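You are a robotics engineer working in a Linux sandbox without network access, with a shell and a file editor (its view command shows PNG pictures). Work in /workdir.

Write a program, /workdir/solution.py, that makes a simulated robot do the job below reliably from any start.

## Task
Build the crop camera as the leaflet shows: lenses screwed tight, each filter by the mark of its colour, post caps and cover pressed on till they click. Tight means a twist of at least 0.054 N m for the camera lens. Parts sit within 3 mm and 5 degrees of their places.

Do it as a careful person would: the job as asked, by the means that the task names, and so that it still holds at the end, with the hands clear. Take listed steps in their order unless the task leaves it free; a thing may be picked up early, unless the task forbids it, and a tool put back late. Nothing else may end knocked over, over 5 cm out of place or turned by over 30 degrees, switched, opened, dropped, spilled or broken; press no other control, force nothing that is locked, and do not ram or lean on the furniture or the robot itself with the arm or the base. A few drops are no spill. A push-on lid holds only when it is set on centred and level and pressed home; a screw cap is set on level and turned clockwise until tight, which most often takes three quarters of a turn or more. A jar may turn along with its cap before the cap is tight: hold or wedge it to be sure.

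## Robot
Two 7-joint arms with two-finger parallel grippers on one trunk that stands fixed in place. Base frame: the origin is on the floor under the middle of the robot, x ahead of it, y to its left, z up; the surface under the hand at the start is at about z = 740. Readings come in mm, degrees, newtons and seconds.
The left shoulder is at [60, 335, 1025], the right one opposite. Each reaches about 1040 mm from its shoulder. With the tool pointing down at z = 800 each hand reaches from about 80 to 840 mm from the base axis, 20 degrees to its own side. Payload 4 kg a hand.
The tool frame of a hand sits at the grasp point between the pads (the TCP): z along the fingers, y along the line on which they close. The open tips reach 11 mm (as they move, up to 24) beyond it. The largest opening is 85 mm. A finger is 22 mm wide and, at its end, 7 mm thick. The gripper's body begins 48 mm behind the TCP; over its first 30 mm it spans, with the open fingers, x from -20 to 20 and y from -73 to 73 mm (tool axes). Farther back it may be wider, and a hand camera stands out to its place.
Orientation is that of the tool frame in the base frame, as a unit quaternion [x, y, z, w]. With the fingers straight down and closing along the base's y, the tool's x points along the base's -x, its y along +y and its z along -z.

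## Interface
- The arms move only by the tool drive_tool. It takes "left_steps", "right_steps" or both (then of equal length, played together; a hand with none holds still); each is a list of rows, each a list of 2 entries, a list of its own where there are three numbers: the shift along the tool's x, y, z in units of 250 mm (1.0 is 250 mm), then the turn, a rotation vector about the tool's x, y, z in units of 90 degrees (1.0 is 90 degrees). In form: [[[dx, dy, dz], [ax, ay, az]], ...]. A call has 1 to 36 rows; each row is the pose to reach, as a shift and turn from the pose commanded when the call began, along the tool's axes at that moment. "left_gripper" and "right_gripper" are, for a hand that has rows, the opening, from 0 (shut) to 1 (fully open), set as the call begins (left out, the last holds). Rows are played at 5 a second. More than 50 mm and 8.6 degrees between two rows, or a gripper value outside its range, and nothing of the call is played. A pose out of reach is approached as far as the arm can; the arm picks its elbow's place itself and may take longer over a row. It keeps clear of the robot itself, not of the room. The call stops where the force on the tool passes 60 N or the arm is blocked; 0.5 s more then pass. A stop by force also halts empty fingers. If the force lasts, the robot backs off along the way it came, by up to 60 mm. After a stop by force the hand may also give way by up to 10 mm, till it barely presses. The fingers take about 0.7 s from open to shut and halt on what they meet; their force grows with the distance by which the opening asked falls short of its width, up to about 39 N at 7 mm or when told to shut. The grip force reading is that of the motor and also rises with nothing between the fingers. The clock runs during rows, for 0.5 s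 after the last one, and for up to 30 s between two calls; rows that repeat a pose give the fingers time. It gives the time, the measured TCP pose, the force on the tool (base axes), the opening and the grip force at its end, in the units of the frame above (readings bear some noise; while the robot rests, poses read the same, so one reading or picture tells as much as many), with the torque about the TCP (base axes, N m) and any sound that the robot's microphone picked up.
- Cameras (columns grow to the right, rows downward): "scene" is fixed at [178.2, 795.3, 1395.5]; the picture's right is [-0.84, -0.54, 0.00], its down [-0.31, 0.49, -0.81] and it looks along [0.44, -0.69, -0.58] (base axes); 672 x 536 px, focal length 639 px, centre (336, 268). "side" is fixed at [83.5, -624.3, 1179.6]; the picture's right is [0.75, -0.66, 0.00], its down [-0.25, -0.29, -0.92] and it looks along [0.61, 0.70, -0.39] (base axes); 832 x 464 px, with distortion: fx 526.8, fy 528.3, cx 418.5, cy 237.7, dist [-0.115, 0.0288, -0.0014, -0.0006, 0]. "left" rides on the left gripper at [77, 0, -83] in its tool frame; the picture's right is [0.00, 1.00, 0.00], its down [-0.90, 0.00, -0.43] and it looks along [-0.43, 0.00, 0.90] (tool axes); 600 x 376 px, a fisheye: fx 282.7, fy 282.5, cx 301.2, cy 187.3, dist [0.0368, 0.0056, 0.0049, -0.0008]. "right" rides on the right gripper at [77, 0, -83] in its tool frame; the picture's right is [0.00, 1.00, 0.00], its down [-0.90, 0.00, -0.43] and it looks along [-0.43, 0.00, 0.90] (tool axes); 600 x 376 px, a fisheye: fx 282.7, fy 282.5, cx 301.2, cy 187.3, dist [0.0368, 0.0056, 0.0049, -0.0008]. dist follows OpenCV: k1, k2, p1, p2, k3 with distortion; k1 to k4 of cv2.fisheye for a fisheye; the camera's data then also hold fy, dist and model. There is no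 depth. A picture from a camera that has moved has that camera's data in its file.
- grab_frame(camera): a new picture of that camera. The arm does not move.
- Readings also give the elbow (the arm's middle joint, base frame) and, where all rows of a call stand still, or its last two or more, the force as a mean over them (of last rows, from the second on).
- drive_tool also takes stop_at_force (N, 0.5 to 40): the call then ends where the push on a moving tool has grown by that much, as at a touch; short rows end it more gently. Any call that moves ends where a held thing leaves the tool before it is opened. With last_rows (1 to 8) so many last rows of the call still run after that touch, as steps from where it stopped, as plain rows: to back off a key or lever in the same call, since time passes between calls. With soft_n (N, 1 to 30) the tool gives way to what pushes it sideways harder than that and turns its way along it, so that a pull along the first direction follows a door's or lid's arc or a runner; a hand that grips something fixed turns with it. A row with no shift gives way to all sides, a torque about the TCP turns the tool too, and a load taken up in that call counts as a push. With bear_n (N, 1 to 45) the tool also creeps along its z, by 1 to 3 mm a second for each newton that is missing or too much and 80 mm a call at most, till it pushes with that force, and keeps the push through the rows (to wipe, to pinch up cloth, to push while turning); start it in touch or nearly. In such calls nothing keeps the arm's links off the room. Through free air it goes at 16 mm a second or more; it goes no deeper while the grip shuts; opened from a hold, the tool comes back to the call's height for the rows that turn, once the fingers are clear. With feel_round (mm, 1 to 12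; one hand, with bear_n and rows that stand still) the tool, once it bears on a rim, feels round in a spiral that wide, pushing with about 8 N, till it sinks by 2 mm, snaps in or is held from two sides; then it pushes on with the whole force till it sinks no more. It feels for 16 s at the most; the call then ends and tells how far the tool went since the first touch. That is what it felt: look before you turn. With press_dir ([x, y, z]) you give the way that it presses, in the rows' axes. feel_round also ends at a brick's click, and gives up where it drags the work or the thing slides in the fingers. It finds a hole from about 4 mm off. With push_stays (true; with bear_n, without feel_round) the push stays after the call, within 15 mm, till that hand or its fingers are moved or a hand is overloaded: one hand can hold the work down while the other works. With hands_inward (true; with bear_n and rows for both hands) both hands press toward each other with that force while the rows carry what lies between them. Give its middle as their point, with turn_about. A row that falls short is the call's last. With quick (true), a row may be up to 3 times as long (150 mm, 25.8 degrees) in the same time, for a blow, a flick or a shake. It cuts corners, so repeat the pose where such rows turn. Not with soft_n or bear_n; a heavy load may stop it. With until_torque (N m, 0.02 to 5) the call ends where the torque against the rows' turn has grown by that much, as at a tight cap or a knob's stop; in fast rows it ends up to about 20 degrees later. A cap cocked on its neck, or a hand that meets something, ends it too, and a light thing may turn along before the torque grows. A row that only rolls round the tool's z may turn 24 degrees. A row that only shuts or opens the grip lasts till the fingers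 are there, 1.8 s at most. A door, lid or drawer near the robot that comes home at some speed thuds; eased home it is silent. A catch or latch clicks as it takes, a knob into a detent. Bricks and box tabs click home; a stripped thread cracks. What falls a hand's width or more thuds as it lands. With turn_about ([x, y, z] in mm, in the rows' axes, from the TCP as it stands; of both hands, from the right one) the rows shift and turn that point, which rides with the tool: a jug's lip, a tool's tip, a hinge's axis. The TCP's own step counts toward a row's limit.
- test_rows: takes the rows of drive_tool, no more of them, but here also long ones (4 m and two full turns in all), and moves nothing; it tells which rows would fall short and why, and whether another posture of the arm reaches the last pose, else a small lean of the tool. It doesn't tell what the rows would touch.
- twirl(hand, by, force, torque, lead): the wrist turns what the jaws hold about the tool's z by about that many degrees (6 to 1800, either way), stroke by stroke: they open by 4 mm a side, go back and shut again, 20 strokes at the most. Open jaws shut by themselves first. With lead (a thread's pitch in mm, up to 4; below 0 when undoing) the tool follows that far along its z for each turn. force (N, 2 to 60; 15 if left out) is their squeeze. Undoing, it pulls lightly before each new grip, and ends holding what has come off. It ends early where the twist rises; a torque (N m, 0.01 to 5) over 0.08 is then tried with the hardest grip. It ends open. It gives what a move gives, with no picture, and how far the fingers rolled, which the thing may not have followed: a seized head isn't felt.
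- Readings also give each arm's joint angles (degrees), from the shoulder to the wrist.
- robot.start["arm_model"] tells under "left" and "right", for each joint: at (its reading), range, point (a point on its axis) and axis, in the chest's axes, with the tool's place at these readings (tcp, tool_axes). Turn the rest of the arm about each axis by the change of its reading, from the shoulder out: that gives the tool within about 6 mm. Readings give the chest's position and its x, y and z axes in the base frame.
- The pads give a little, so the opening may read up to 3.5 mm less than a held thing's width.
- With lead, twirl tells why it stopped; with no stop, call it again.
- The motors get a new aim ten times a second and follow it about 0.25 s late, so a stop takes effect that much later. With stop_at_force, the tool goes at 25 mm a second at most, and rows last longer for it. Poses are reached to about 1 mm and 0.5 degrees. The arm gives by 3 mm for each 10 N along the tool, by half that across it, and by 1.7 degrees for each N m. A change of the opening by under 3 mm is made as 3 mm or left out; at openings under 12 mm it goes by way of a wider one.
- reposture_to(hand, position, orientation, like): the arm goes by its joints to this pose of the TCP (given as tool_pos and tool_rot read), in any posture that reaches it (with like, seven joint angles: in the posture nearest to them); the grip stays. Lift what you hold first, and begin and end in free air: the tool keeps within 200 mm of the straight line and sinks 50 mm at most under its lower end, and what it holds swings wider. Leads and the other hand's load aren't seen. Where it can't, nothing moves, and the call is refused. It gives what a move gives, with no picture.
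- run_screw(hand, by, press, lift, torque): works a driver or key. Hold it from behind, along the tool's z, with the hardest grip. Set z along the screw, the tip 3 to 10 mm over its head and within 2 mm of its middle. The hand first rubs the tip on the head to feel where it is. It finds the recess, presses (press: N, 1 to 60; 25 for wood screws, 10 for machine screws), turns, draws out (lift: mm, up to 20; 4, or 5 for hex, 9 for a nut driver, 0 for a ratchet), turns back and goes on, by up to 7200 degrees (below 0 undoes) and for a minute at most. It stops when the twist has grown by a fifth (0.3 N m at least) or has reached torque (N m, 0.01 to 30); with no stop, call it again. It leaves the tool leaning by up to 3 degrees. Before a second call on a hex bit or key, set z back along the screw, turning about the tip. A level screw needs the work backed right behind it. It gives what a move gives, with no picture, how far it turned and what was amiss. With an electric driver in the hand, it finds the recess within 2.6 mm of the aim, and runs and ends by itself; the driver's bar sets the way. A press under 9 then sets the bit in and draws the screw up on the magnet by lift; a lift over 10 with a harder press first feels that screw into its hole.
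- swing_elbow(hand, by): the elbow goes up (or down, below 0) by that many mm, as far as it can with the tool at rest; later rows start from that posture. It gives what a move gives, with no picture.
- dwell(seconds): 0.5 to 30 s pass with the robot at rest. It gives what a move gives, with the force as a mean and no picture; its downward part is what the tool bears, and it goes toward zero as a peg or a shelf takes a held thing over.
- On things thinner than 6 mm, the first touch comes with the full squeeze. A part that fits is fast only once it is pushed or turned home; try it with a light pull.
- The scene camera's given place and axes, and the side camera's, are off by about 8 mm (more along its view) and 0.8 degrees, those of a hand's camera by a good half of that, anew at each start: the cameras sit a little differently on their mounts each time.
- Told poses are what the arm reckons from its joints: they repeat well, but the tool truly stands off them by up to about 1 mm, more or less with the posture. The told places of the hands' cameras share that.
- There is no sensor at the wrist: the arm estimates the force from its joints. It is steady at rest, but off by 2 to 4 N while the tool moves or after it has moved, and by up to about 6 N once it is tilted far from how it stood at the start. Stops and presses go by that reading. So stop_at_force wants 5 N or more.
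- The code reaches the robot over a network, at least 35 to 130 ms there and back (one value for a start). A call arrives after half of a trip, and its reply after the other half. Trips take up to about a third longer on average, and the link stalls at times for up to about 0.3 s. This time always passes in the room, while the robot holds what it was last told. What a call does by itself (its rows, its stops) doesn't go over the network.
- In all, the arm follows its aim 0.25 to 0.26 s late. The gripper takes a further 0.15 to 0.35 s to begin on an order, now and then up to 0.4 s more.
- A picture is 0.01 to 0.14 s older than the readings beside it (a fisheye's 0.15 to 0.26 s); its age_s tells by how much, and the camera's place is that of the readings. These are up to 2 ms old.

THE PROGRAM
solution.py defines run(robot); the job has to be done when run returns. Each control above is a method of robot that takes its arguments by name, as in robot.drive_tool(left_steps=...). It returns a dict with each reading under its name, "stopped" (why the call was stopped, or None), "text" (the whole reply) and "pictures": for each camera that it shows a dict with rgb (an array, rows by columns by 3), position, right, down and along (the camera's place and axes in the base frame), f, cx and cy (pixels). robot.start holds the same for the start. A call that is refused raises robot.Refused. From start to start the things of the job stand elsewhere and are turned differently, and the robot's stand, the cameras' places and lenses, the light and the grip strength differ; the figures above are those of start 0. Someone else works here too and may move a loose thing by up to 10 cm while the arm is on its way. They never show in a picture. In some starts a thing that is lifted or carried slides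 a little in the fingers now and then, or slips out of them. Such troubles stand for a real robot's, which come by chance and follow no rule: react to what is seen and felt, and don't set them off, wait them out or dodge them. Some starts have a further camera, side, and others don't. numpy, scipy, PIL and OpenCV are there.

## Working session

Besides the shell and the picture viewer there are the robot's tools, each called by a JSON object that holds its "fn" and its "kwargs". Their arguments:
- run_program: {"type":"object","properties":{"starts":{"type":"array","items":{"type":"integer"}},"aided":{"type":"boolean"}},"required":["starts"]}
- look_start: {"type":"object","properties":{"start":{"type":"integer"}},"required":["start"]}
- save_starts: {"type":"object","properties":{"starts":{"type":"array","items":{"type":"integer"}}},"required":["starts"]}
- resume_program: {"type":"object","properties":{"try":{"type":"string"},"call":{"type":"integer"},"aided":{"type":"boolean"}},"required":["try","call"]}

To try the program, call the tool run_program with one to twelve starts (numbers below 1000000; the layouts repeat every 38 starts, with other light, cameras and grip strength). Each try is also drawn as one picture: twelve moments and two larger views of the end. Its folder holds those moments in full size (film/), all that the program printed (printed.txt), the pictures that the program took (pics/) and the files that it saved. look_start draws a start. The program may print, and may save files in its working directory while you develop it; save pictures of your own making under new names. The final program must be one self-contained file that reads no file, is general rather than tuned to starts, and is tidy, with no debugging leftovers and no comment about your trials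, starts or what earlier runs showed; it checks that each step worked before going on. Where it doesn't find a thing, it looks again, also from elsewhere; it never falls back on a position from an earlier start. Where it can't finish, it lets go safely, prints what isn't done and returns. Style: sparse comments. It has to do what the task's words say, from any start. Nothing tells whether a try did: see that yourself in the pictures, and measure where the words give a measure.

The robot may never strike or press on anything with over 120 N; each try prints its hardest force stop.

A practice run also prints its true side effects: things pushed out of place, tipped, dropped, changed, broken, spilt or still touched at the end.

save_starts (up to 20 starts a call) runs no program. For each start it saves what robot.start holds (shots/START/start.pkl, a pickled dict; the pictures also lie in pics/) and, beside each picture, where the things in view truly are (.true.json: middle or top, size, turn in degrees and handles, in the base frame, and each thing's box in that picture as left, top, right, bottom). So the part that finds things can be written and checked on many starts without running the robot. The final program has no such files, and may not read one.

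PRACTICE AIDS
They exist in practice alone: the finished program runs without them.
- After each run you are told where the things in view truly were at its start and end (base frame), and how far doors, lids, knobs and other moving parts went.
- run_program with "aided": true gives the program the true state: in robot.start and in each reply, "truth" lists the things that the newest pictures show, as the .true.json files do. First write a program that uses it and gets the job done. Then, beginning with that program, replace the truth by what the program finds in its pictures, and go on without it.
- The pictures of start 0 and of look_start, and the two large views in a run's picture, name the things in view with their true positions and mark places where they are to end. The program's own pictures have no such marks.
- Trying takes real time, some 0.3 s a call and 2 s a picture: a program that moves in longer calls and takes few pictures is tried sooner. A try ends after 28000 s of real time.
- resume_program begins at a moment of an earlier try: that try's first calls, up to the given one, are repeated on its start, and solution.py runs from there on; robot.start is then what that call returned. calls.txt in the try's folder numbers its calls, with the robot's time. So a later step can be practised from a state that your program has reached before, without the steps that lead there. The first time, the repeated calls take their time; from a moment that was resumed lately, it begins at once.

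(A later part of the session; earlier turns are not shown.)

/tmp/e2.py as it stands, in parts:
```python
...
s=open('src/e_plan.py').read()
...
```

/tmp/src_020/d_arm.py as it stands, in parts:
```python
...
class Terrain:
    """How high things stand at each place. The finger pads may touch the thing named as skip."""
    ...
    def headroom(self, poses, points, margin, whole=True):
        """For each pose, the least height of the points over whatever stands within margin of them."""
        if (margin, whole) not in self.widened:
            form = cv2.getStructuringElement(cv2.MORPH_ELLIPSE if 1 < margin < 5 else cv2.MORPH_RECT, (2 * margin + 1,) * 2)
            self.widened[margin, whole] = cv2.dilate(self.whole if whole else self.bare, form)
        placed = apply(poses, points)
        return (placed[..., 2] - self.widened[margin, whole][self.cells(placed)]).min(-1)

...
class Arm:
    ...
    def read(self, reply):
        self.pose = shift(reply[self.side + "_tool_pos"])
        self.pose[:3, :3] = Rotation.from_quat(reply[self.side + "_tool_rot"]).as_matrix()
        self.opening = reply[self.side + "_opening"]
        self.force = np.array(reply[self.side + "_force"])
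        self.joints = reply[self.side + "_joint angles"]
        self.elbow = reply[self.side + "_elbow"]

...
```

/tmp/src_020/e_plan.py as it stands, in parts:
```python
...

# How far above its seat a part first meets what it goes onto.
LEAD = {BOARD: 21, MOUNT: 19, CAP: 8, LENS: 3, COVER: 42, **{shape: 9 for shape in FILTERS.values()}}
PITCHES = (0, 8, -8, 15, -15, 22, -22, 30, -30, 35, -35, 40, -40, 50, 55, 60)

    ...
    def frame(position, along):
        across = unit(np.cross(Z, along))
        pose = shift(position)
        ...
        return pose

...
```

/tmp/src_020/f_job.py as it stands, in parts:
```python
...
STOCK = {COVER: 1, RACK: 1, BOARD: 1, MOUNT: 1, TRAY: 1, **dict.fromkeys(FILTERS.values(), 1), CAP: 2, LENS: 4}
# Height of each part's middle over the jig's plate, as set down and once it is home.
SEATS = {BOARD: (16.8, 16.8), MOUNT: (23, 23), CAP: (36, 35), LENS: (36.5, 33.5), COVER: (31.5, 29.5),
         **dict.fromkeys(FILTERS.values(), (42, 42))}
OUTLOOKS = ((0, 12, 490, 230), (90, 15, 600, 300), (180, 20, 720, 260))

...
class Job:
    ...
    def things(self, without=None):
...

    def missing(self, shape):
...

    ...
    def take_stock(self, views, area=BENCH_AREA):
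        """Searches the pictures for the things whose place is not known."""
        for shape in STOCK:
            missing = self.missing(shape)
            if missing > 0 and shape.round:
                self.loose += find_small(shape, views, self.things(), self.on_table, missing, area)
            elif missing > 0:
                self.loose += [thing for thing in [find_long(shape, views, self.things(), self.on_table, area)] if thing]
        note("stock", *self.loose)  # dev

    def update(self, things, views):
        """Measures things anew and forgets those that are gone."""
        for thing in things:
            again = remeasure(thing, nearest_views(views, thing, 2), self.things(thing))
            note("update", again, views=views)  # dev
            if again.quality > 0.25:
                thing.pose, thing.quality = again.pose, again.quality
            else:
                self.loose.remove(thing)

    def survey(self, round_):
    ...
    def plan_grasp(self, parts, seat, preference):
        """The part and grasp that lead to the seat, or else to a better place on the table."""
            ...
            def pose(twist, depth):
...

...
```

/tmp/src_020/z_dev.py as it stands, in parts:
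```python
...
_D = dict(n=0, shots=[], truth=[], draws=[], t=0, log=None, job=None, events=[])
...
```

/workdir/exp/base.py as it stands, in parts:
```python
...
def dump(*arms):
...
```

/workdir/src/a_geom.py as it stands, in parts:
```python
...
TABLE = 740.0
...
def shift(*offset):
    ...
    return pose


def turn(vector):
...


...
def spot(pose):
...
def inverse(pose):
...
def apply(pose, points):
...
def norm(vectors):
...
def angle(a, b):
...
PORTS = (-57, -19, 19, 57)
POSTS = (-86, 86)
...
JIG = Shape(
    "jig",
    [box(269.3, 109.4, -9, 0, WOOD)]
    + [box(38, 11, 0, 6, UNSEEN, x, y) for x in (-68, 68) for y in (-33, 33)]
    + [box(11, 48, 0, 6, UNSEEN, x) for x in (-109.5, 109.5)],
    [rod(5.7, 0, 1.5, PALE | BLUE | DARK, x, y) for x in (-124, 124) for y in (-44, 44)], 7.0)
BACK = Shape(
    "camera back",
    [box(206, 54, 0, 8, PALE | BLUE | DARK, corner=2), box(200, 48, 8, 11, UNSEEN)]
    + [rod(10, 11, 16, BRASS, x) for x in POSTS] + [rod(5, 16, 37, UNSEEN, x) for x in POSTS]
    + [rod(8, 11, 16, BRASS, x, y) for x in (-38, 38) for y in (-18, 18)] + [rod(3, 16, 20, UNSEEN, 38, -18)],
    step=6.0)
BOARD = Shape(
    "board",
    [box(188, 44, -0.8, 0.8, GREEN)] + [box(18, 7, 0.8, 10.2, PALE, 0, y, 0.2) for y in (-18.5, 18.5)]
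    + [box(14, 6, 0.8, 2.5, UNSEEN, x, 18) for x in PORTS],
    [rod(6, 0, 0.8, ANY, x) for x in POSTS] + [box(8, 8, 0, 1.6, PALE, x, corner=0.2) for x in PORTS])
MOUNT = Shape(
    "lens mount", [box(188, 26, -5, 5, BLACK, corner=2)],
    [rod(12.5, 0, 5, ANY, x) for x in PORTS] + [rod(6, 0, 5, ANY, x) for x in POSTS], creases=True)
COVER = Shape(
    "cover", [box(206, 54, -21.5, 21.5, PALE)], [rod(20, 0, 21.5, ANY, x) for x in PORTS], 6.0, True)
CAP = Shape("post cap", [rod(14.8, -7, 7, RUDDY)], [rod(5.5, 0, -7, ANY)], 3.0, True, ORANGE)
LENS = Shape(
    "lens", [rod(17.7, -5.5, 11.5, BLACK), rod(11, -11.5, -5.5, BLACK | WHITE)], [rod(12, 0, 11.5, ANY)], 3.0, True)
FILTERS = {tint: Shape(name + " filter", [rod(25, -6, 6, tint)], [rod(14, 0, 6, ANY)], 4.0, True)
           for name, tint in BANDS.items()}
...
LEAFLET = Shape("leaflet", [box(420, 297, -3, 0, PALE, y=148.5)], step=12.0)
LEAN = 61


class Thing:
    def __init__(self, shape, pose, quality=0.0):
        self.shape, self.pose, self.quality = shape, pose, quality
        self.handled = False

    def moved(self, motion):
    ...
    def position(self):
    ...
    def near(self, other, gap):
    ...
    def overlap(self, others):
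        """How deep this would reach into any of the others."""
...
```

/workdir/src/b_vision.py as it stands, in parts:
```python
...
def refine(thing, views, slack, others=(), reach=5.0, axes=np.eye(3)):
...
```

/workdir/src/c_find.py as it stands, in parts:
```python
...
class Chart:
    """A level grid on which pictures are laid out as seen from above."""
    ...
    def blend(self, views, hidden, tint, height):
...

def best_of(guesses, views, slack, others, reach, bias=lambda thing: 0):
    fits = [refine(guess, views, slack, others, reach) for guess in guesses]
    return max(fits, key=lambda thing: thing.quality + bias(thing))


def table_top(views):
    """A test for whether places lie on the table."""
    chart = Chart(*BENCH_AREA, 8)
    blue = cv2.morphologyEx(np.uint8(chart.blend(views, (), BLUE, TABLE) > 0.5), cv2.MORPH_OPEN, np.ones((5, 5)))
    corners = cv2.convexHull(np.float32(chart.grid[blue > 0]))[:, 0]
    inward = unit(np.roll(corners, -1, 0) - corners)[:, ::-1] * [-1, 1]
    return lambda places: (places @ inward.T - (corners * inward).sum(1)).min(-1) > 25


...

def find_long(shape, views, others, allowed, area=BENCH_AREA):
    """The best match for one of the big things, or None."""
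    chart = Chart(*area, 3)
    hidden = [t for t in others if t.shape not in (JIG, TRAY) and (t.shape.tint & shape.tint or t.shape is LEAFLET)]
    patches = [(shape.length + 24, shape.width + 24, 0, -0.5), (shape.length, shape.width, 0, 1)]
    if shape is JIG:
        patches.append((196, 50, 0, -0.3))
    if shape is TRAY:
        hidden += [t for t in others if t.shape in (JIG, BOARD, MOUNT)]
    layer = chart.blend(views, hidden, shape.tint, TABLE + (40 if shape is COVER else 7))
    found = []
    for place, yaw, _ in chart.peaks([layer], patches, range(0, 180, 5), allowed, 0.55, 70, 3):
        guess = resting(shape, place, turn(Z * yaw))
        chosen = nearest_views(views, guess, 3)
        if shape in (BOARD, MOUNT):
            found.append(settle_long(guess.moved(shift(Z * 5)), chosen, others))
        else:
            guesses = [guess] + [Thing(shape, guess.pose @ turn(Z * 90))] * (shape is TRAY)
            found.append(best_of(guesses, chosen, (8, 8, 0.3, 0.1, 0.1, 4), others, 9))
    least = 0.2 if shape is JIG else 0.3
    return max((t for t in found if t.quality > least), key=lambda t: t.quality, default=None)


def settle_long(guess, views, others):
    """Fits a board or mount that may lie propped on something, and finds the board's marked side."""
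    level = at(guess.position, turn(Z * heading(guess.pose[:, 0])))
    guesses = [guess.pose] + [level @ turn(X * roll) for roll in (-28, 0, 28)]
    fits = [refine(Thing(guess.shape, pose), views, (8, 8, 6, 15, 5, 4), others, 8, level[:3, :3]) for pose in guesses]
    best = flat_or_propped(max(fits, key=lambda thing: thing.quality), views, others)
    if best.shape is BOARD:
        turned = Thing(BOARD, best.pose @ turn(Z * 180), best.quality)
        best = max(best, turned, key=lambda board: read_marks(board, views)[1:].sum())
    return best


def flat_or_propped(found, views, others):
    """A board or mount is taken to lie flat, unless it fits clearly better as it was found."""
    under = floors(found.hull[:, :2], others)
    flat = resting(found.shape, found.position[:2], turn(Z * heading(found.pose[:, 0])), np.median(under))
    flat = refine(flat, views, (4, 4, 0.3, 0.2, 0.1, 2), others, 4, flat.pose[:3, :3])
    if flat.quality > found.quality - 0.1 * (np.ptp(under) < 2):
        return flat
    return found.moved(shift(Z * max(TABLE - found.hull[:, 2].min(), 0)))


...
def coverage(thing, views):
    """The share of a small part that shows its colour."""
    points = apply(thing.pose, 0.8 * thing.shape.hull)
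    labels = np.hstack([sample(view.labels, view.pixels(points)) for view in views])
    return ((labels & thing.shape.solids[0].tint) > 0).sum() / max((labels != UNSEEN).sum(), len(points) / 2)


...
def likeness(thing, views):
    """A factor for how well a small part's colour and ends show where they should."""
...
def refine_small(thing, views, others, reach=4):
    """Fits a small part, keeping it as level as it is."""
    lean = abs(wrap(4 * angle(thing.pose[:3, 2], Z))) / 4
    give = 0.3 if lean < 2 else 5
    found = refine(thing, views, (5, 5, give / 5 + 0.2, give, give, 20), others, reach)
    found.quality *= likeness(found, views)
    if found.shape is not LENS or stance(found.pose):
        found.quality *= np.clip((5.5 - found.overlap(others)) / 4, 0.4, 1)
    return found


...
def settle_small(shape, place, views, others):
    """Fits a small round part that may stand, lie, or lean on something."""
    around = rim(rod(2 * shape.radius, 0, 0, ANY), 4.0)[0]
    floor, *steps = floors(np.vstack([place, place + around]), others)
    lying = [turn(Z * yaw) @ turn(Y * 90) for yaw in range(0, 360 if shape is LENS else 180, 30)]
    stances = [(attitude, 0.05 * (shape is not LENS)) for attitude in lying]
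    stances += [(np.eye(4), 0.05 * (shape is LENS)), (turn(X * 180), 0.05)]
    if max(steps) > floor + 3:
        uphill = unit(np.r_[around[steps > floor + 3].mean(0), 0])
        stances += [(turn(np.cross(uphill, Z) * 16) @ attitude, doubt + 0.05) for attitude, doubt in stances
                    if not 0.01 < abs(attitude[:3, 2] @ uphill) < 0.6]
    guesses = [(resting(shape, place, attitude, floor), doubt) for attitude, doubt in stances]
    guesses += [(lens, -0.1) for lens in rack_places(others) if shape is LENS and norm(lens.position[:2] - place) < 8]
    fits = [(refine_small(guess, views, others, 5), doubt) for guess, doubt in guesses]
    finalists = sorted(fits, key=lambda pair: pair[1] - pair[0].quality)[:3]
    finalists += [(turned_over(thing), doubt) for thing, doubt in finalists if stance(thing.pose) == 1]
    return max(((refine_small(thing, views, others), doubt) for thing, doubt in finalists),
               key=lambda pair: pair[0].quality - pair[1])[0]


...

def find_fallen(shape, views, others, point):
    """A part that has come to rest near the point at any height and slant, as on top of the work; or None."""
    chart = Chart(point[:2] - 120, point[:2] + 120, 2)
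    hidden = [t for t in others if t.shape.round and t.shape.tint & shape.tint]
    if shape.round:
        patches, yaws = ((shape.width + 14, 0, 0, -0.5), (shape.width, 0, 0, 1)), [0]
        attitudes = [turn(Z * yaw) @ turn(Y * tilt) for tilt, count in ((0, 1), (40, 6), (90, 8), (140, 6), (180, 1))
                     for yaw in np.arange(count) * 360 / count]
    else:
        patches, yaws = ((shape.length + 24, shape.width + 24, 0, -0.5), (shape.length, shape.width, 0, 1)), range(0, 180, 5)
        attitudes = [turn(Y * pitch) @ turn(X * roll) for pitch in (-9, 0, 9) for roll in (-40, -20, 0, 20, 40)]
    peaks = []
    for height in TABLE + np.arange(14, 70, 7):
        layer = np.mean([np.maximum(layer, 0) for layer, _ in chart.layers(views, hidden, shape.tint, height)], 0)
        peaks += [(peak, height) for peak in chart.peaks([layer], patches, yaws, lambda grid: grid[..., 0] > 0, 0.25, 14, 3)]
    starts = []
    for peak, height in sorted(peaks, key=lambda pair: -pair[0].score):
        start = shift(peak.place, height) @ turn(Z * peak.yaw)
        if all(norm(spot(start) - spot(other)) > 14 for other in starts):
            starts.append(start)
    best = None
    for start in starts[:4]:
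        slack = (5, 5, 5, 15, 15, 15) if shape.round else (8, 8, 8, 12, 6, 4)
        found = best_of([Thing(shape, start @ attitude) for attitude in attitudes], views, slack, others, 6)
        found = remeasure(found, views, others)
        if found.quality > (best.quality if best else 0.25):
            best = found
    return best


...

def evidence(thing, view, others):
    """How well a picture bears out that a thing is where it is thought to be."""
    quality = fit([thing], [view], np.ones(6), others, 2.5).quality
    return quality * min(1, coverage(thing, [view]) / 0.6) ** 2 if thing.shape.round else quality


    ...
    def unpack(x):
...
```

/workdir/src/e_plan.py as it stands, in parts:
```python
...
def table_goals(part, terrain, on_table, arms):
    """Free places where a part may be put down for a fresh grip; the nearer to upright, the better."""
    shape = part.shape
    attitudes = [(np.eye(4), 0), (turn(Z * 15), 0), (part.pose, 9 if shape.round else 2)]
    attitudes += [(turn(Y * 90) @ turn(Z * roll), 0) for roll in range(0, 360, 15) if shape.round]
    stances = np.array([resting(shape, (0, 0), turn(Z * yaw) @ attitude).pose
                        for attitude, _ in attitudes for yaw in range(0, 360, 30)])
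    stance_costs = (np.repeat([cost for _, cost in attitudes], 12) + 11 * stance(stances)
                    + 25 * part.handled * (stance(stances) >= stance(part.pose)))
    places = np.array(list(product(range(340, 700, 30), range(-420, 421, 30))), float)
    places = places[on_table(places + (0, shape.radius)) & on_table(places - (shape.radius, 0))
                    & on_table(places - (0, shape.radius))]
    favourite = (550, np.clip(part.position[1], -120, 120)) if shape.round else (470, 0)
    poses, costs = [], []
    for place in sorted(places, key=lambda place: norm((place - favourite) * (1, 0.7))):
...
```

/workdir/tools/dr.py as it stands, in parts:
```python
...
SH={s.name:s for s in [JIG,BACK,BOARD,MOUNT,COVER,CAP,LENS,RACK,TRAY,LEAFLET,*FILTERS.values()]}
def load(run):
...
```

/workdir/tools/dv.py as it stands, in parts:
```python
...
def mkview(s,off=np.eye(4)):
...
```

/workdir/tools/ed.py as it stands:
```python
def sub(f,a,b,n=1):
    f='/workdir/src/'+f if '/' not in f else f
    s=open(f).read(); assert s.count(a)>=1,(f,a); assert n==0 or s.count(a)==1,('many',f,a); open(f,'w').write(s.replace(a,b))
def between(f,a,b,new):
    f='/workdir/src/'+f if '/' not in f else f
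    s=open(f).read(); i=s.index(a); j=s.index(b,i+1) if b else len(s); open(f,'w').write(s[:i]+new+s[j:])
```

```bash
cd /workdir; export OMP_NUM_THREADS=1 OPENBLAS_NUM_THREADS=1; python3 - <<'EOF'
import pickle,numpy as np
for k in('cap','filter','lens'):
    R=pickle.load(open(f'/workdir/exp/bs_{k}.pkl','rb'));print(k,[(r['id'],round(float(r['q']),2),r['tt'],r['z']) for r in sorted(R,key=lambda r:r['q'])[:11]])
EOF
python3 tools/bv.py lens 7 170 19s29:7 19s7:20 20s14:11 19s12:48; cp v/a.png v/b.png; python3 tools/bv.py filter 7 170 18s21:26 19s19:13 19s13:61; cp v/a.png v/c.png; python3 tools/bv.py cap 7 170 20s1:19 20s1:22 20s1:10 20s1:11; python3 -c "
import cv2,numpy as np
cv2.imwrite('/workdir/v/a.png',np.vstack([cv2.imread('/workdir/v/%s.png'%k) for k in 'bca']))"
```

```text
cap [('19s12:1', 0.0, 0, 747.0), ('19s12:4', 0.23, 105, 756.0), ('19s12:6', 0.28, 105, 756.0), ('20s1:21', 0.28, 90, 747.0), ('20s1:23', 0.29, 90, 747.0), ('20s1:24', 0.3, 90, 747.0), ('20s1:22', 0.36, 90, 747.0), ('20s1:19', 0.5, 90, 747.0), ('19s12:8', 0.56, 0, 747.0), ('20s5:0', 0.59, 0, 747.0), ('20s1:32', 0.59, 87, 747.0)]
filter [('19s7:27', 0.02, 0, 746.0), ('19s7:13', 0.02, 0, 746.0), ('19s19:13', 0.2, 0, 746.0), ('19s12:45', 0.26, 0, 783.0), ('20s16:27', 0.26, 0, 746.0), ('18s21:26', 0.27, 0, 746.0), ('19s12:44', 0.27, 0, 783.0), ('19s26:29', 0.37, 0, 746.0), ('19s13:46', 0.4, 0, 746.0), ('19s19:41', 0.45, 90, 753.0), ('18s0:16', 0.49, 0, 746.0)]
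lens [('18s21:24', 0.0, 90, 749.0), ('19s12:48', 0.1, 0, 785.0), ('19s7:23', 0.22, 0, 751.0), ('19s7:20', 0.27, 0, 751.0), ('19s7:41', 0.33, 73, 785.0), ('20s14:14', 0.33, 90, 749.0), ('20s10:6', 0.33, 90, 749.0), ('20s14:27', 0.36, 90, 749.0), ('19s9:21', 0.36, 90, 749.0), ('20s14:11', 0.36, 90, 749.0), ('20s14:20', 0.39, 90, 749.0)]
```

View /workdir/v/a.png

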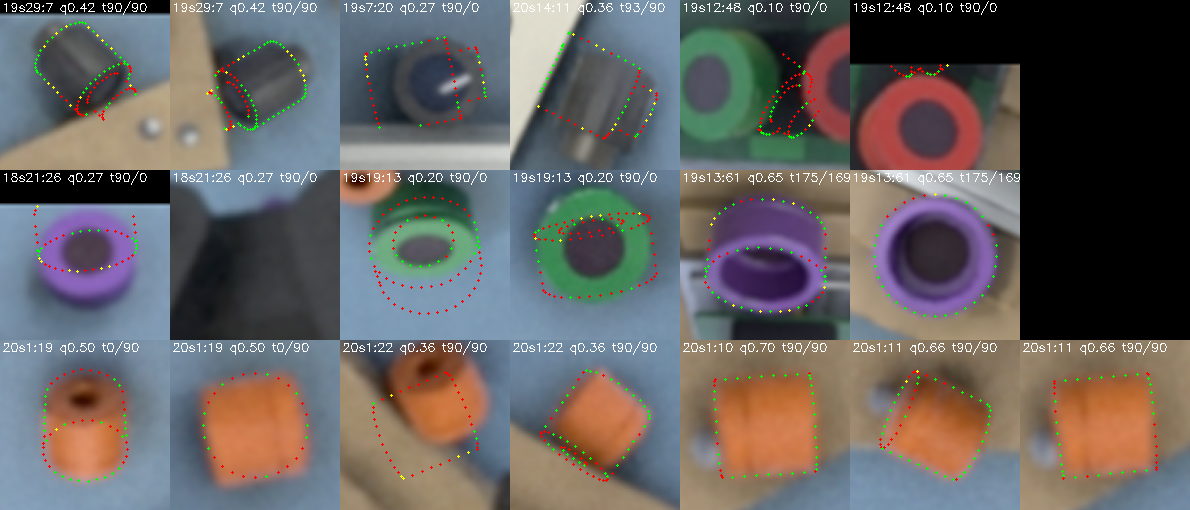

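```bash
cd /workdir; cat > /tmp/e.py <<'EOF'
exec(open('tools/ed.py').read())
sub('c_find.py',"for yaw in range(0, 360 if shape is LENS else 180, 30)]","for yaw in range(0, 360, 30)]")
sub('c_find.py',"np.clip((5.5 - found.overlap(others)) / 4, 0.4, 1)","np.clip((9.5 - found.overlap([other for other in others if not other.shape.round])) / 8, 0.6, 1)")
EOF
python3 /tmp/e.py; grep -n "<cover" runs/020_start22/log.txt | head -5 | cut -c1-150; python3 tools/dr.py 020_start22 2 600 100:full 101:full 1:raw 4:raw
```

```text
19:      <cover q0.45 779.6,-136.3,761.5 t0 y73 | ERR -5.4,-18.3,-0.5 t0 y73>
698:    update <cover q0.43 779.5,-136.6,761.9 t0 y73 | ERR -5.5,-18.6,-0.1 t0 y73> S100
702:    update <cover q0.43 779.4,-138.0,761.9 t0 y73 | ERR -5.6,-20.0,-0.1 t0 y73> S101
709:    load <cover q0.55 773.5,-154.8,800.3 t0 y73 | ERR -11.5,-36.8,0.3 t0 y73> change 17.00,0.17,-4.68 S102
712:    load <cover q0.63 610.1,149.4,845.8 t0 y90 | ERR 0.1,-38.6,0.8 t0 y90> change 0.74,-0.01,-0.47 S103
```

View /workdir/v/a.png

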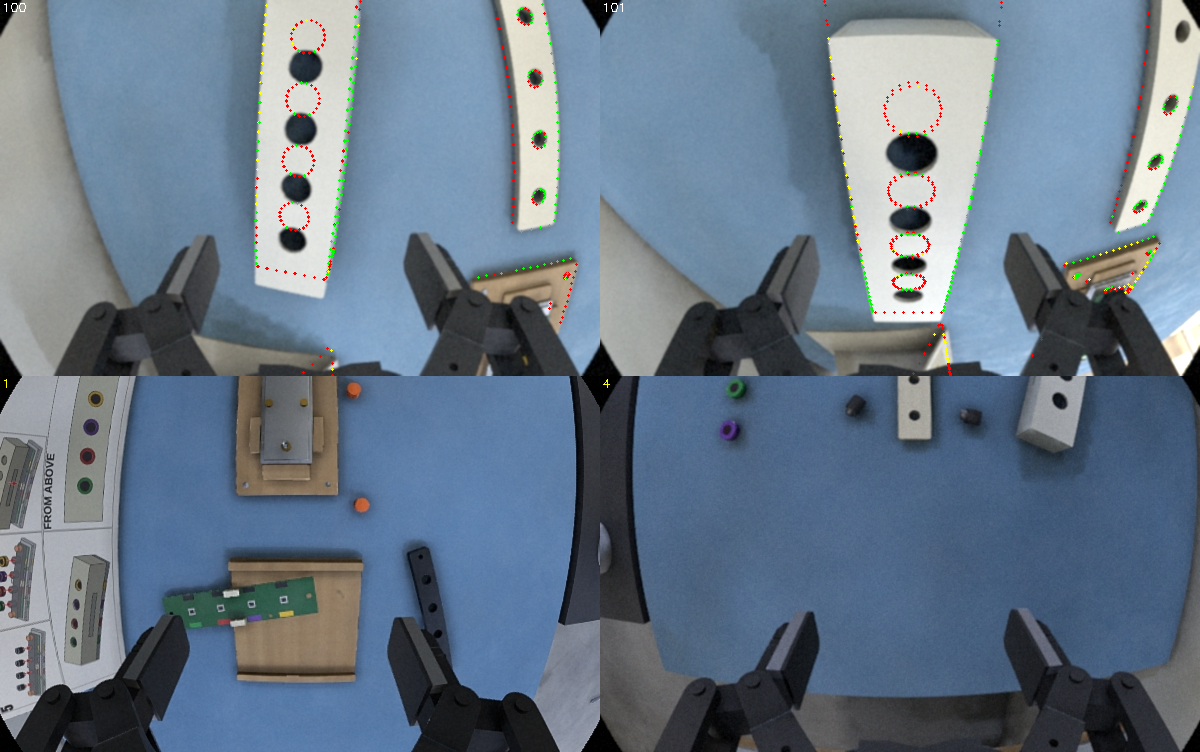

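```bash
cd /workdir; cat > /tmp/e.py <<'EOF'
exec(open('tools/ed.py').read())
sub('c_find.py','''def table_top(views):''','''def slide_home(thing, views, others):
    """A long thing's edges and holes also match when it is shifted lengthwise: finds the shift that matches best."""
    guesses = [Thing(thing.shape, thing.pose @ shift(x, 0, 0)) for x in range(-48, 49, 8)]
    fits = [refine(guess, views, (4, 2, 1, 0.5, 0.5, 1), others, 4, thing.pose[:3, :3]) for guess in guesses]
    best = max(fits, key=lambda found: found.quality)
    return best if best.quality > thing.quality + 0.04 else thing


def table_top(views):''')
sub('c_find.py','''            found.append(best_of(guesses, chosen, (8, 8, 0.3, 0.1, 0.1, 4), others, 9))
''','''            found.append(best_of(guesses, chosen, (8, 8, 0.3, 0.1, 0.1, 4), others, 9))
        found[-1] = slide_home(found[-1], chosen, others)
''')
sub('c_find.py','''def best_of(guesses, views, slack, others, reach, bias=lambda thing: 0):
    fits = [refine(guess, views, slack, others, reach) for guess in guesses]
    return max(fits, key=lambda thing: thing.quality + bias(thing))
''','''def best_of(guesses, views, *arguments):
    return max((refine(guess, views, *arguments) for guess in guesses), key=lambda thing: thing.quality)
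''')
sub('c_find.py','''    fits = [refine(guess, views, (4, 2, 1, 0.5, 0.5, 1), others, 4, thing.pose[:3, :3]) for guess in guesses]
    best = max(fits, key=lambda found: found.quality)
''','''    best = best_of(guesses, views, (4, 2, 1, 0.5, 0.5, 1), others, 4, thing.pose[:3, :3])
''')
sub('c_find.py','''    fits = [refine(Thing(guess.shape, pose), views, (8, 8, 6, 15, 5, 4), others, 8, level[:3, :3]) for pose in guesses]
    best = flat_or_propped(max(fits, key=lambda thing: thing.quality), views, others)
''','''    best = best_of([Thing(guess.shape, pose) for pose in guesses], views, (8, 8, 6, 15, 5, 4), others, 8, level[:3, :3])
    best = flat_or_propped(best, views, others)
''')
EOF
python3 /tmp/e.py; cat > tools/bd.py <<'EOF'
# bd.py [indices] : the search after a drop, offline
exec(open('/workdir/tools/hz.py').read())
from multiprocessing import Pool
cv2.setNumThreads(1)
note=lambda *a,**k:None
CS=pickle.load(open('/workdir/exp/drops.pkl','rb'))
KEY={"board": "board", "lens mount": "mount", "cover": "cover", "post cap": "cap", "lens": "camera lens"}
def setup(k):
    c=CS[k];views=[]
    for s in c['shots']:
        s=dict(s,pic=dict(s['pic'],rgb=cv2.imdecode(s['pic']['rgb'],1)));views.append(mkview(s,s['off']))
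    job=Job(Rb);_D['job']=job;known=unpack(c['known']);jig=[t for t in known if t.shape is JIG][0]
    inb=lambda t:t.shape in(JIG,BACK) or (t.shape in LEAD and abs(apply(inverse(jig.pose),t.position)[1])<2 and abs(apply(inverse(jig.pose),t.position)[0])<95)
    job.built=[t for t in known if inb(t)];job.loose=[t for t in known if not inb(t)]
    job.on_table=lambda p:(p[...,0]>250)&(p[...,0]<1000)&(abs(p[...,1])<600)
    v=views[0];ray=(v.pose@turn(X*12))[:3,2];point=spot(v.pose)+ray*(TABLE-v.pose[2,3])/ray[2]
    return c,job,views,point
def one(k):
    c,job,views,point=setup(k);shape=SH[c['name']];t0=time.time();before=list(job.loose)
    if not job.missing(shape): return k,None,'%d %s: not missing'%(k,c['name'])
    job.take_stock(views,(point[:2]-280,point[:2]+280))
    new=[t for t in job.loose if t not in before];truth=c['shots'][0]['truth']+c['shots'][1]['truth'];txt=[];ok=False
    for th in new:
        cen=apply(th.pose,Z*4.7*(th.shape is BOARD));key=KEY.get(th.shape.name,'filter' if 'filter' in th.shape.name else '??')
        t=min((t for t in truth if key in t['name']),key=lambda t:norm(cen-t['centre']),default=None)
        e=norm(cen-t['centre']) if t else 999;good=e<5 and abs(angle(th.pose[:3,2],Z)-t['tilt'])<20
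        plan=''
        if good and th.shape is shape:
            ok=True
            if PLAN:
                try: plan=' plan %.0f'%job.plan_grasp([th],shift(0 if not shape.round else 86 if shape is CAP else 57,0,SEATS[shape][0]),lambda a,p:0)[1].cost
                except Trouble: plan=' NOWAY';ok=False
        txt.append('%s%s q%.2f e%.0f t%.0f/%s%s'%('' if good else 'WRONG ',th.shape.name,th.quality,e,angle(th.pose[:3,2],Z),t and t['tilt'],plan))
    fr=job.frame;tr=['u%.0f v%.0f z%.0f t%d'%(*apply(inverse(fr),np.array(t['centre'],float)),t['tilt']) for t in c['truth']]
    return k,[(t.shape.name,t.pose,t.quality) for t in new],'%s %d %s [%s] %s %.0fs'%('ok ' if ok and not any('WRONG' in t for t in txt) else 'BAD' if c['truth'] or txt else 'n/a',k,c['name'],'; '.join(tr),'; '.join(txt),time.time()-t0)
PLAN='plan' in sys.argv
if __name__=='__main__':
    ks=[int(a) for a in sys.argv[1:] if a.isdigit()]
    with Pool(2) as p: R=p.map(one,ks or range(len(CS)),1)
    pickle.dump({k:n for k,n,_ in R},open('/workdir/exp/bd.pkl','wb'))
    print('ok',sum(t.startswith('ok') for *_,t in R),'of',len(R))
    for *_,t in R:
        if ks or t.startswith('BAD'): print(t)
EOF
export OMP_NUM_THREADS=1 OPENBLAS_NUM_THREADS=1; time python3 tools/bd.py
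```

```text
ok 53 of 88
BAD 1 post cap [u-30 v-57 z7 t105; u-36 v-69 z-2 t0] WRONG post cap q0.38 e9 t90/105 1s
BAD 3 lens [u-88 v155 z0 t90]  0s
BAD 7 red filter [] WRONG red filter q0.74 e999 t180/None 0s
BAD 8 purple filter [u34 v-7 z34 t0]  0s
BAD 18 green filter [] WRONG green filter q0.63 e999 t180/None 0s
BAD 25 lens [u-36 v-2 z39 t0]  2s
BAD 27 lens [u-82 v180 z0 t90; u19 v0 z36 t0]  2s
BAD 29 red filter [] WRONG red filter q0.82 e999 t180/None 3s
BAD 31 red filter [] WRONG red filter q0.74 e999 t180/None 0s
BAD 37 lens [u-31 v168 z0 t90]  3s
BAD 41 green filter [u-227 v-398 z4 t90]  0s
BAD 43 purple filter [u39 v3 z40 t90]  0s
BAD 51 red filter [] WRONG red filter q0.79 e999 t180/None 0s
BAD 56 post cap [u73 v-10 z35 t0]  0s
BAD 57 lens [u-10 v-0 z39 t0] WRONG lens q0.31 e239 t90/90 3s
BAD 59 lens [u4 v-5 z39 t0; u-7 v-72 z0 t90; u-20 v-1 z36 t77] WRONG lens q0.37 e5 t90/90 3s
BAD 60 green filter [u-185 v-379 z4 t90]  2s
BAD 61 red filter [u-1215 v-1572 z-736 t90; u-1462 v-2166 z-736 t90] lens q0.57 e1 t90/90 1s
BAD 62 purple filter [] WRONG purple filter q0.75 e999 t180/None 0s
BAD 63 yellow filter [u-1492 v-2221 z-736 t90; u-848 v-734 z-743 t180]  0s
BAD 64 post cap [u-134 v-35 z7 t180] WRONG post cap q0.55 e9 t180/180 1s
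BAD 65 post cap [u61 v-19 z25 t0]  0s
BAD 66 lens [u-58 v7 z36 t90]  2s
BAD 67 lens [] WRONG lens q0.45 e999 t90/None 2s
BAD 68 lens [] WRONG lens q0.33 e999 t90/None 2s
BAD 72 purple filter [] WRONG purple filter q0.75 e999 t180/None 2s
BAD 75 lens [u-21 v0 z36 t0] WRONG lens q0.36 e8 t90/90 2s
BAD 77 lens [u31 v-165 z0 t90; u-20 v-1 z33 t0] lens q0.51 e1 t90/90; WRONG lens q0.40 e133 t90/180 3s
BAD 78 lens [u99 v-136 z2 t180; u-20 v0 z33 t0] lens q0.66 e1 t180/180; WRONG lens q0.32 e270 t90/0 2s
BAD 80 cover [u8 v16 z47 t28]  1s
BAD 81 board [u-6 v-0 z42 t0] WRONG board q0.51 e41 t13/0 1s
BAD 82 lens mount [u-118 v113 z-4 t0] WRONG cover q0.53 e6 t0/0; lens mount q0.60 e1 t2/0 2s
real	0m59.392s
user	1m55.878s
sys	0m1.047s
```

```bash
cd /workdir; cat > /tmp/e.py <<'EOF'
exec(open('tools/ed.py').read())
between('c_find.py','def find_fallen','def evidence','''def find_perched(shape, views, others, frame):
    """A part that has come to rest on top of the work, at any slant; or None."""
    if shape.round:
        starts = [frame @ shift(x, y, 0) for x in range(-105, 106, 7) for y in range(-28, 29, 7)]
        attitudes = [np.eye(4), turn(X * 180)] + [turn(Z * yaw) @ turn(Y * 90) for yaw in range(0, 360, 45)]
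    else:
        chart = Chart(spot(frame)[:2] - 220, spot(frame)[:2] + 220, 3)
        layer = chart.blend(views, (), shape.tint, frame[2, 3] + 40 + shape.top)
        peaks = chart.peaks([layer], frame_stencil(shape), range(0, 180, 5), lambda grid: grid[..., 0] > 0, 0.4, 14, 4)
        starts = [shift(place, 0) @ turn(Z * yaw) for place, yaw, _ in peaks]
        attitudes = [turn(Y * pitch) @ turn(X * roll) for pitch in (-10, 0, 10) for roll in range(-40, 41, 20)]
    poses = np.array([start @ attitude for start in starts for attitude in attitudes]).reshape(-1, 4, 4)
    poses[:, 2, 3] -= Terrain(others).headroom(poses, shape.cloud[::5] * (0.85, 0.85, 1), 0)
    seats = [frame @ shift(x, 0, SEATS[shape][0]) for x in (POSTS if shape is CAP else PORTS if shape.round else ())]
    guesses = [guess for guess in (Thing(shape, pose) for pose in (*poses, *seats))
               if coverage(guess, views) > 0.5 and (not shape.round or likeness(guess, views) > 0.6)]
    slack = (4, 4, 3, 10, 10, 15) if shape.round else (8, 8, 8, 12, 6, 4)
    fits = sorted((refine(guess, views, slack, others, 5) for guess in guesses), key=lambda thing: -thing.quality)
    found = [remeasure(thing, views, others) for thing in fits[:6]]
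    return max((thing for thing in found if thing.quality > 0.42), key=lambda thing: thing.quality, default=None)


def remeasure(thing, views, others):
    """A thing's pose from new pictures, starting from where it was."""
    shape = thing.shape
    if shape.round:
        kept = refine_small(thing, views, others)
        if kept.quality > 0.65 and kept.pose[2, 2] > 0.99:
            return kept
        fresh = settle_small(shape, kept.position[:2], views, others)
        return fresh if fresh.quality > kept.quality + 0.03 else kept
    if shape in LEAD:
        found = refine(thing, views, (4, 4, 3, 6, 2, 2), others, 5, thing.pose[:3, :3])
        return flat_or_propped(slide_home(found, views, others), views, others)
    return refine(thing, views, (4, 4, 0.5, 0.2, 0.2, 2), others, 5, thing.pose[:3, :3])


''')
sub('c_find.py','''    patches = [(shape.length + 24, shape.width + 24, 0, -0.5), (shape.length, shape.width, 0, 1)]
    if shape is JIG:
        patches.append((196, 50, 0, -0.3))
''','''    patches = frame_stencil(shape) + [(196, 50, 0, -0.3)] * (shape is JIG)
''')
sub('c_find.py','def find_long(','''def frame_stencil(shape):
    return [(shape.length + 24, shape.width + 24, 0, -0.5), (shape.length, shape.width, 0, 1)]


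def find_long(''')
sub('c_find.py','''    least = 0.2 if shape is JIG else 0.3
    return max((t for t in found if t.quality > least), key=lambda t: t.quality, default=None)''','''    found = [thing for thing in found if thing.quality > (0.2 if shape is JIG else 0.3)]
    return max(found, key=lambda thing: thing.quality, default=None)''')
sub('c_find.py','''    """A board or mount is taken to lie flat, unless it fits clearly better as it was found."""''','''    """A long part is taken to lie flat, unless it fits clearly better as it was found."""''')
sub('c_find.py','''"""The share of a small part that shows its colour."""''','''"""The share of a part that shows its colour."""''')
sub('e_plan.py','''# How far above its seat a part first meets what it goes onto.
LEAD = {BOARD: 21, MOUNT: 19, CAP: 8, LENS: 3, COVER: 42, **{shape: 9 for shape in FILTERS.values()}}
''','')
sub('f_job.py','''# Height of each part's middle over the jig's plate, as set down and once it is home.
SEATS = {BOARD: (16.8, 16.8), MOUNT: (23, 23), CAP: (36, 35), LENS: (36.5, 33.5), COVER: (31.5, 29.5),
         **dict.fromkeys(FILTERS.values(), (42, 42))}
''','')
sub('a_geom.py','''LEAN = 61
''','''LEAN = 61

# Height of each part's middle over the jig's plate, as set down and once it is home.
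SEATS = {BOARD: (16.8, 16.8), MOUNT: (23, 23), CAP: (36, 35), LENS: (36.5, 33.5), COVER: (31.5, 29.5),
         **dict.fromkeys(FILTERS.values(), (42, 42))}
# How far above its seat a part first meets what it goes onto.
LEAD = {BOARD: 21, MOUNT: 19, CAP: 8, LENS: 3, COVER: 42, **dict.fromkeys(FILTERS.values(), 9)}
''')
sub('f_job.py','''        note("stock", *self.loose)  # dev
''','''        note("stock", *self.loose)  # dev

    def search_work(self, shape, views):
        """Looks on top of the work for a part that is missing, or whose place elsewhere is in doubt."""
        doubtful = [thing for thing in self.loose if thing.shape is shape and thing.quality < 0.6][-1:]
        rival = None if self.missing(shape) or not doubtful else doubtful[0]
        if rival or self.missing(shape):
            found = find_perched(shape, views, self.things(rival), self.frame)
            if found and found.quality > (rival.quality if rival else 0):
                self.loose = [thing for thing in self.loose if thing is not rival] + [found]
                note("fallen", found, views=views)  # dev
''')
sub('tools/bd.py','''    new=[t for t in job.loose''','''    if job.built[0].near(Thing(shape,shift(point)),60): job.search_work(shape,views)
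    new=[t for t in job.loose''')
sub('tools/bd.py',"good=e<5 and abs(angle(th.pose[:3,2],Z)-t['tilt'])<20","good=(e<5 and abs(angle(th.pose[:3,2],Z)-t['tilt'])<20) or (e>200 and th.quality>0.6 and 'filter' in th.shape.name)")
EOF
python3 /tmp/e.py; export OMP_NUM_THREADS=1 OPENBLAS_NUM_THREADS=1; time python3 tools/bd.py 1 8 20 25 27 34 43 56 57 59 64 65 66 69 75 80 81 0 11
```

```text
ok 14 of 19
BAD 1 post cap [u-30 v-57 z7 t105; u-36 v-69 z-2 t0] WRONG post cap q0.38 e9 t90/105; WRONG post cap q0.58 e108 t88/105 15s
ok  8 purple filter [u34 v-7 z34 t0] purple filter q0.64 e0 t0/0 4s
ok  20 purple filter [u115 v5 z12 t169; u271 v-83 z-3 t0] purple filter q0.53 e2 t159/169 3s
ok  25 lens [u-36 v-2 z39 t0] lens q0.60 e4 t2/0 32s
ok  27 lens [u-82 v180 z0 t90; u19 v0 z36 t0] lens q0.72 e1 t2/0 35s
ok  34 board [u-41 v-0 z36 t12] board q0.64 e1 t12/12 1s
ok  43 purple filter [u39 v3 z40 t90] purple filter q0.75 e1 t94/90 4s
ok  56 post cap [u73 v-10 z35 t0] post cap q0.77 e2 t4/0 14s
ok  57 lens [u-10 v-0 z39 t0] lens q0.57 e1 t1/0 31s
ok  59 lens [u4 v-5 z39 t0; u-7 v-72 z0 t90; u-20 v-1 z36 t77] lens q0.66 e4 t0/0 34s
BAD 64 post cap [u-134 v-35 z7 t180] WRONG post cap q0.59 e56 t90/180 18s
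ok  65 post cap [u61 v-19 z25 t0] post cap q0.83 e1 t6/0 13s
ok  66 lens [u-58 v7 z36 t90] lens q0.53 e2 t78/90 31s
BAD 69 lens [u-2 v6 z39 t0; u65 v-85 z0 t90] lens q0.69 e1 t90/90; WRONG lens q0.55 e9 t90/60 34s
BAD 75 lens [u-21 v0 z36 t0] WRONG lens q0.46 e35 t84/0 32s
BAD 80 cover [u8 v16 z47 t28] WRONG cover q0.67 e128 t51/28 8s
ok  81 board [u-6 v-0 z42 t0] board q0.74 e1 t3/0 6s
ok  0 board [u-78 v-52 z11 t18] board q0.69 e1 t19/18 1s
ok  11 board [u-12 v-74 z1 t13] board q0.66 e1 t13/13; red filter q0.85 e0 t0/0 1s
real	2m43.383s
user	5m16.368s
sys	0m0.631s
```

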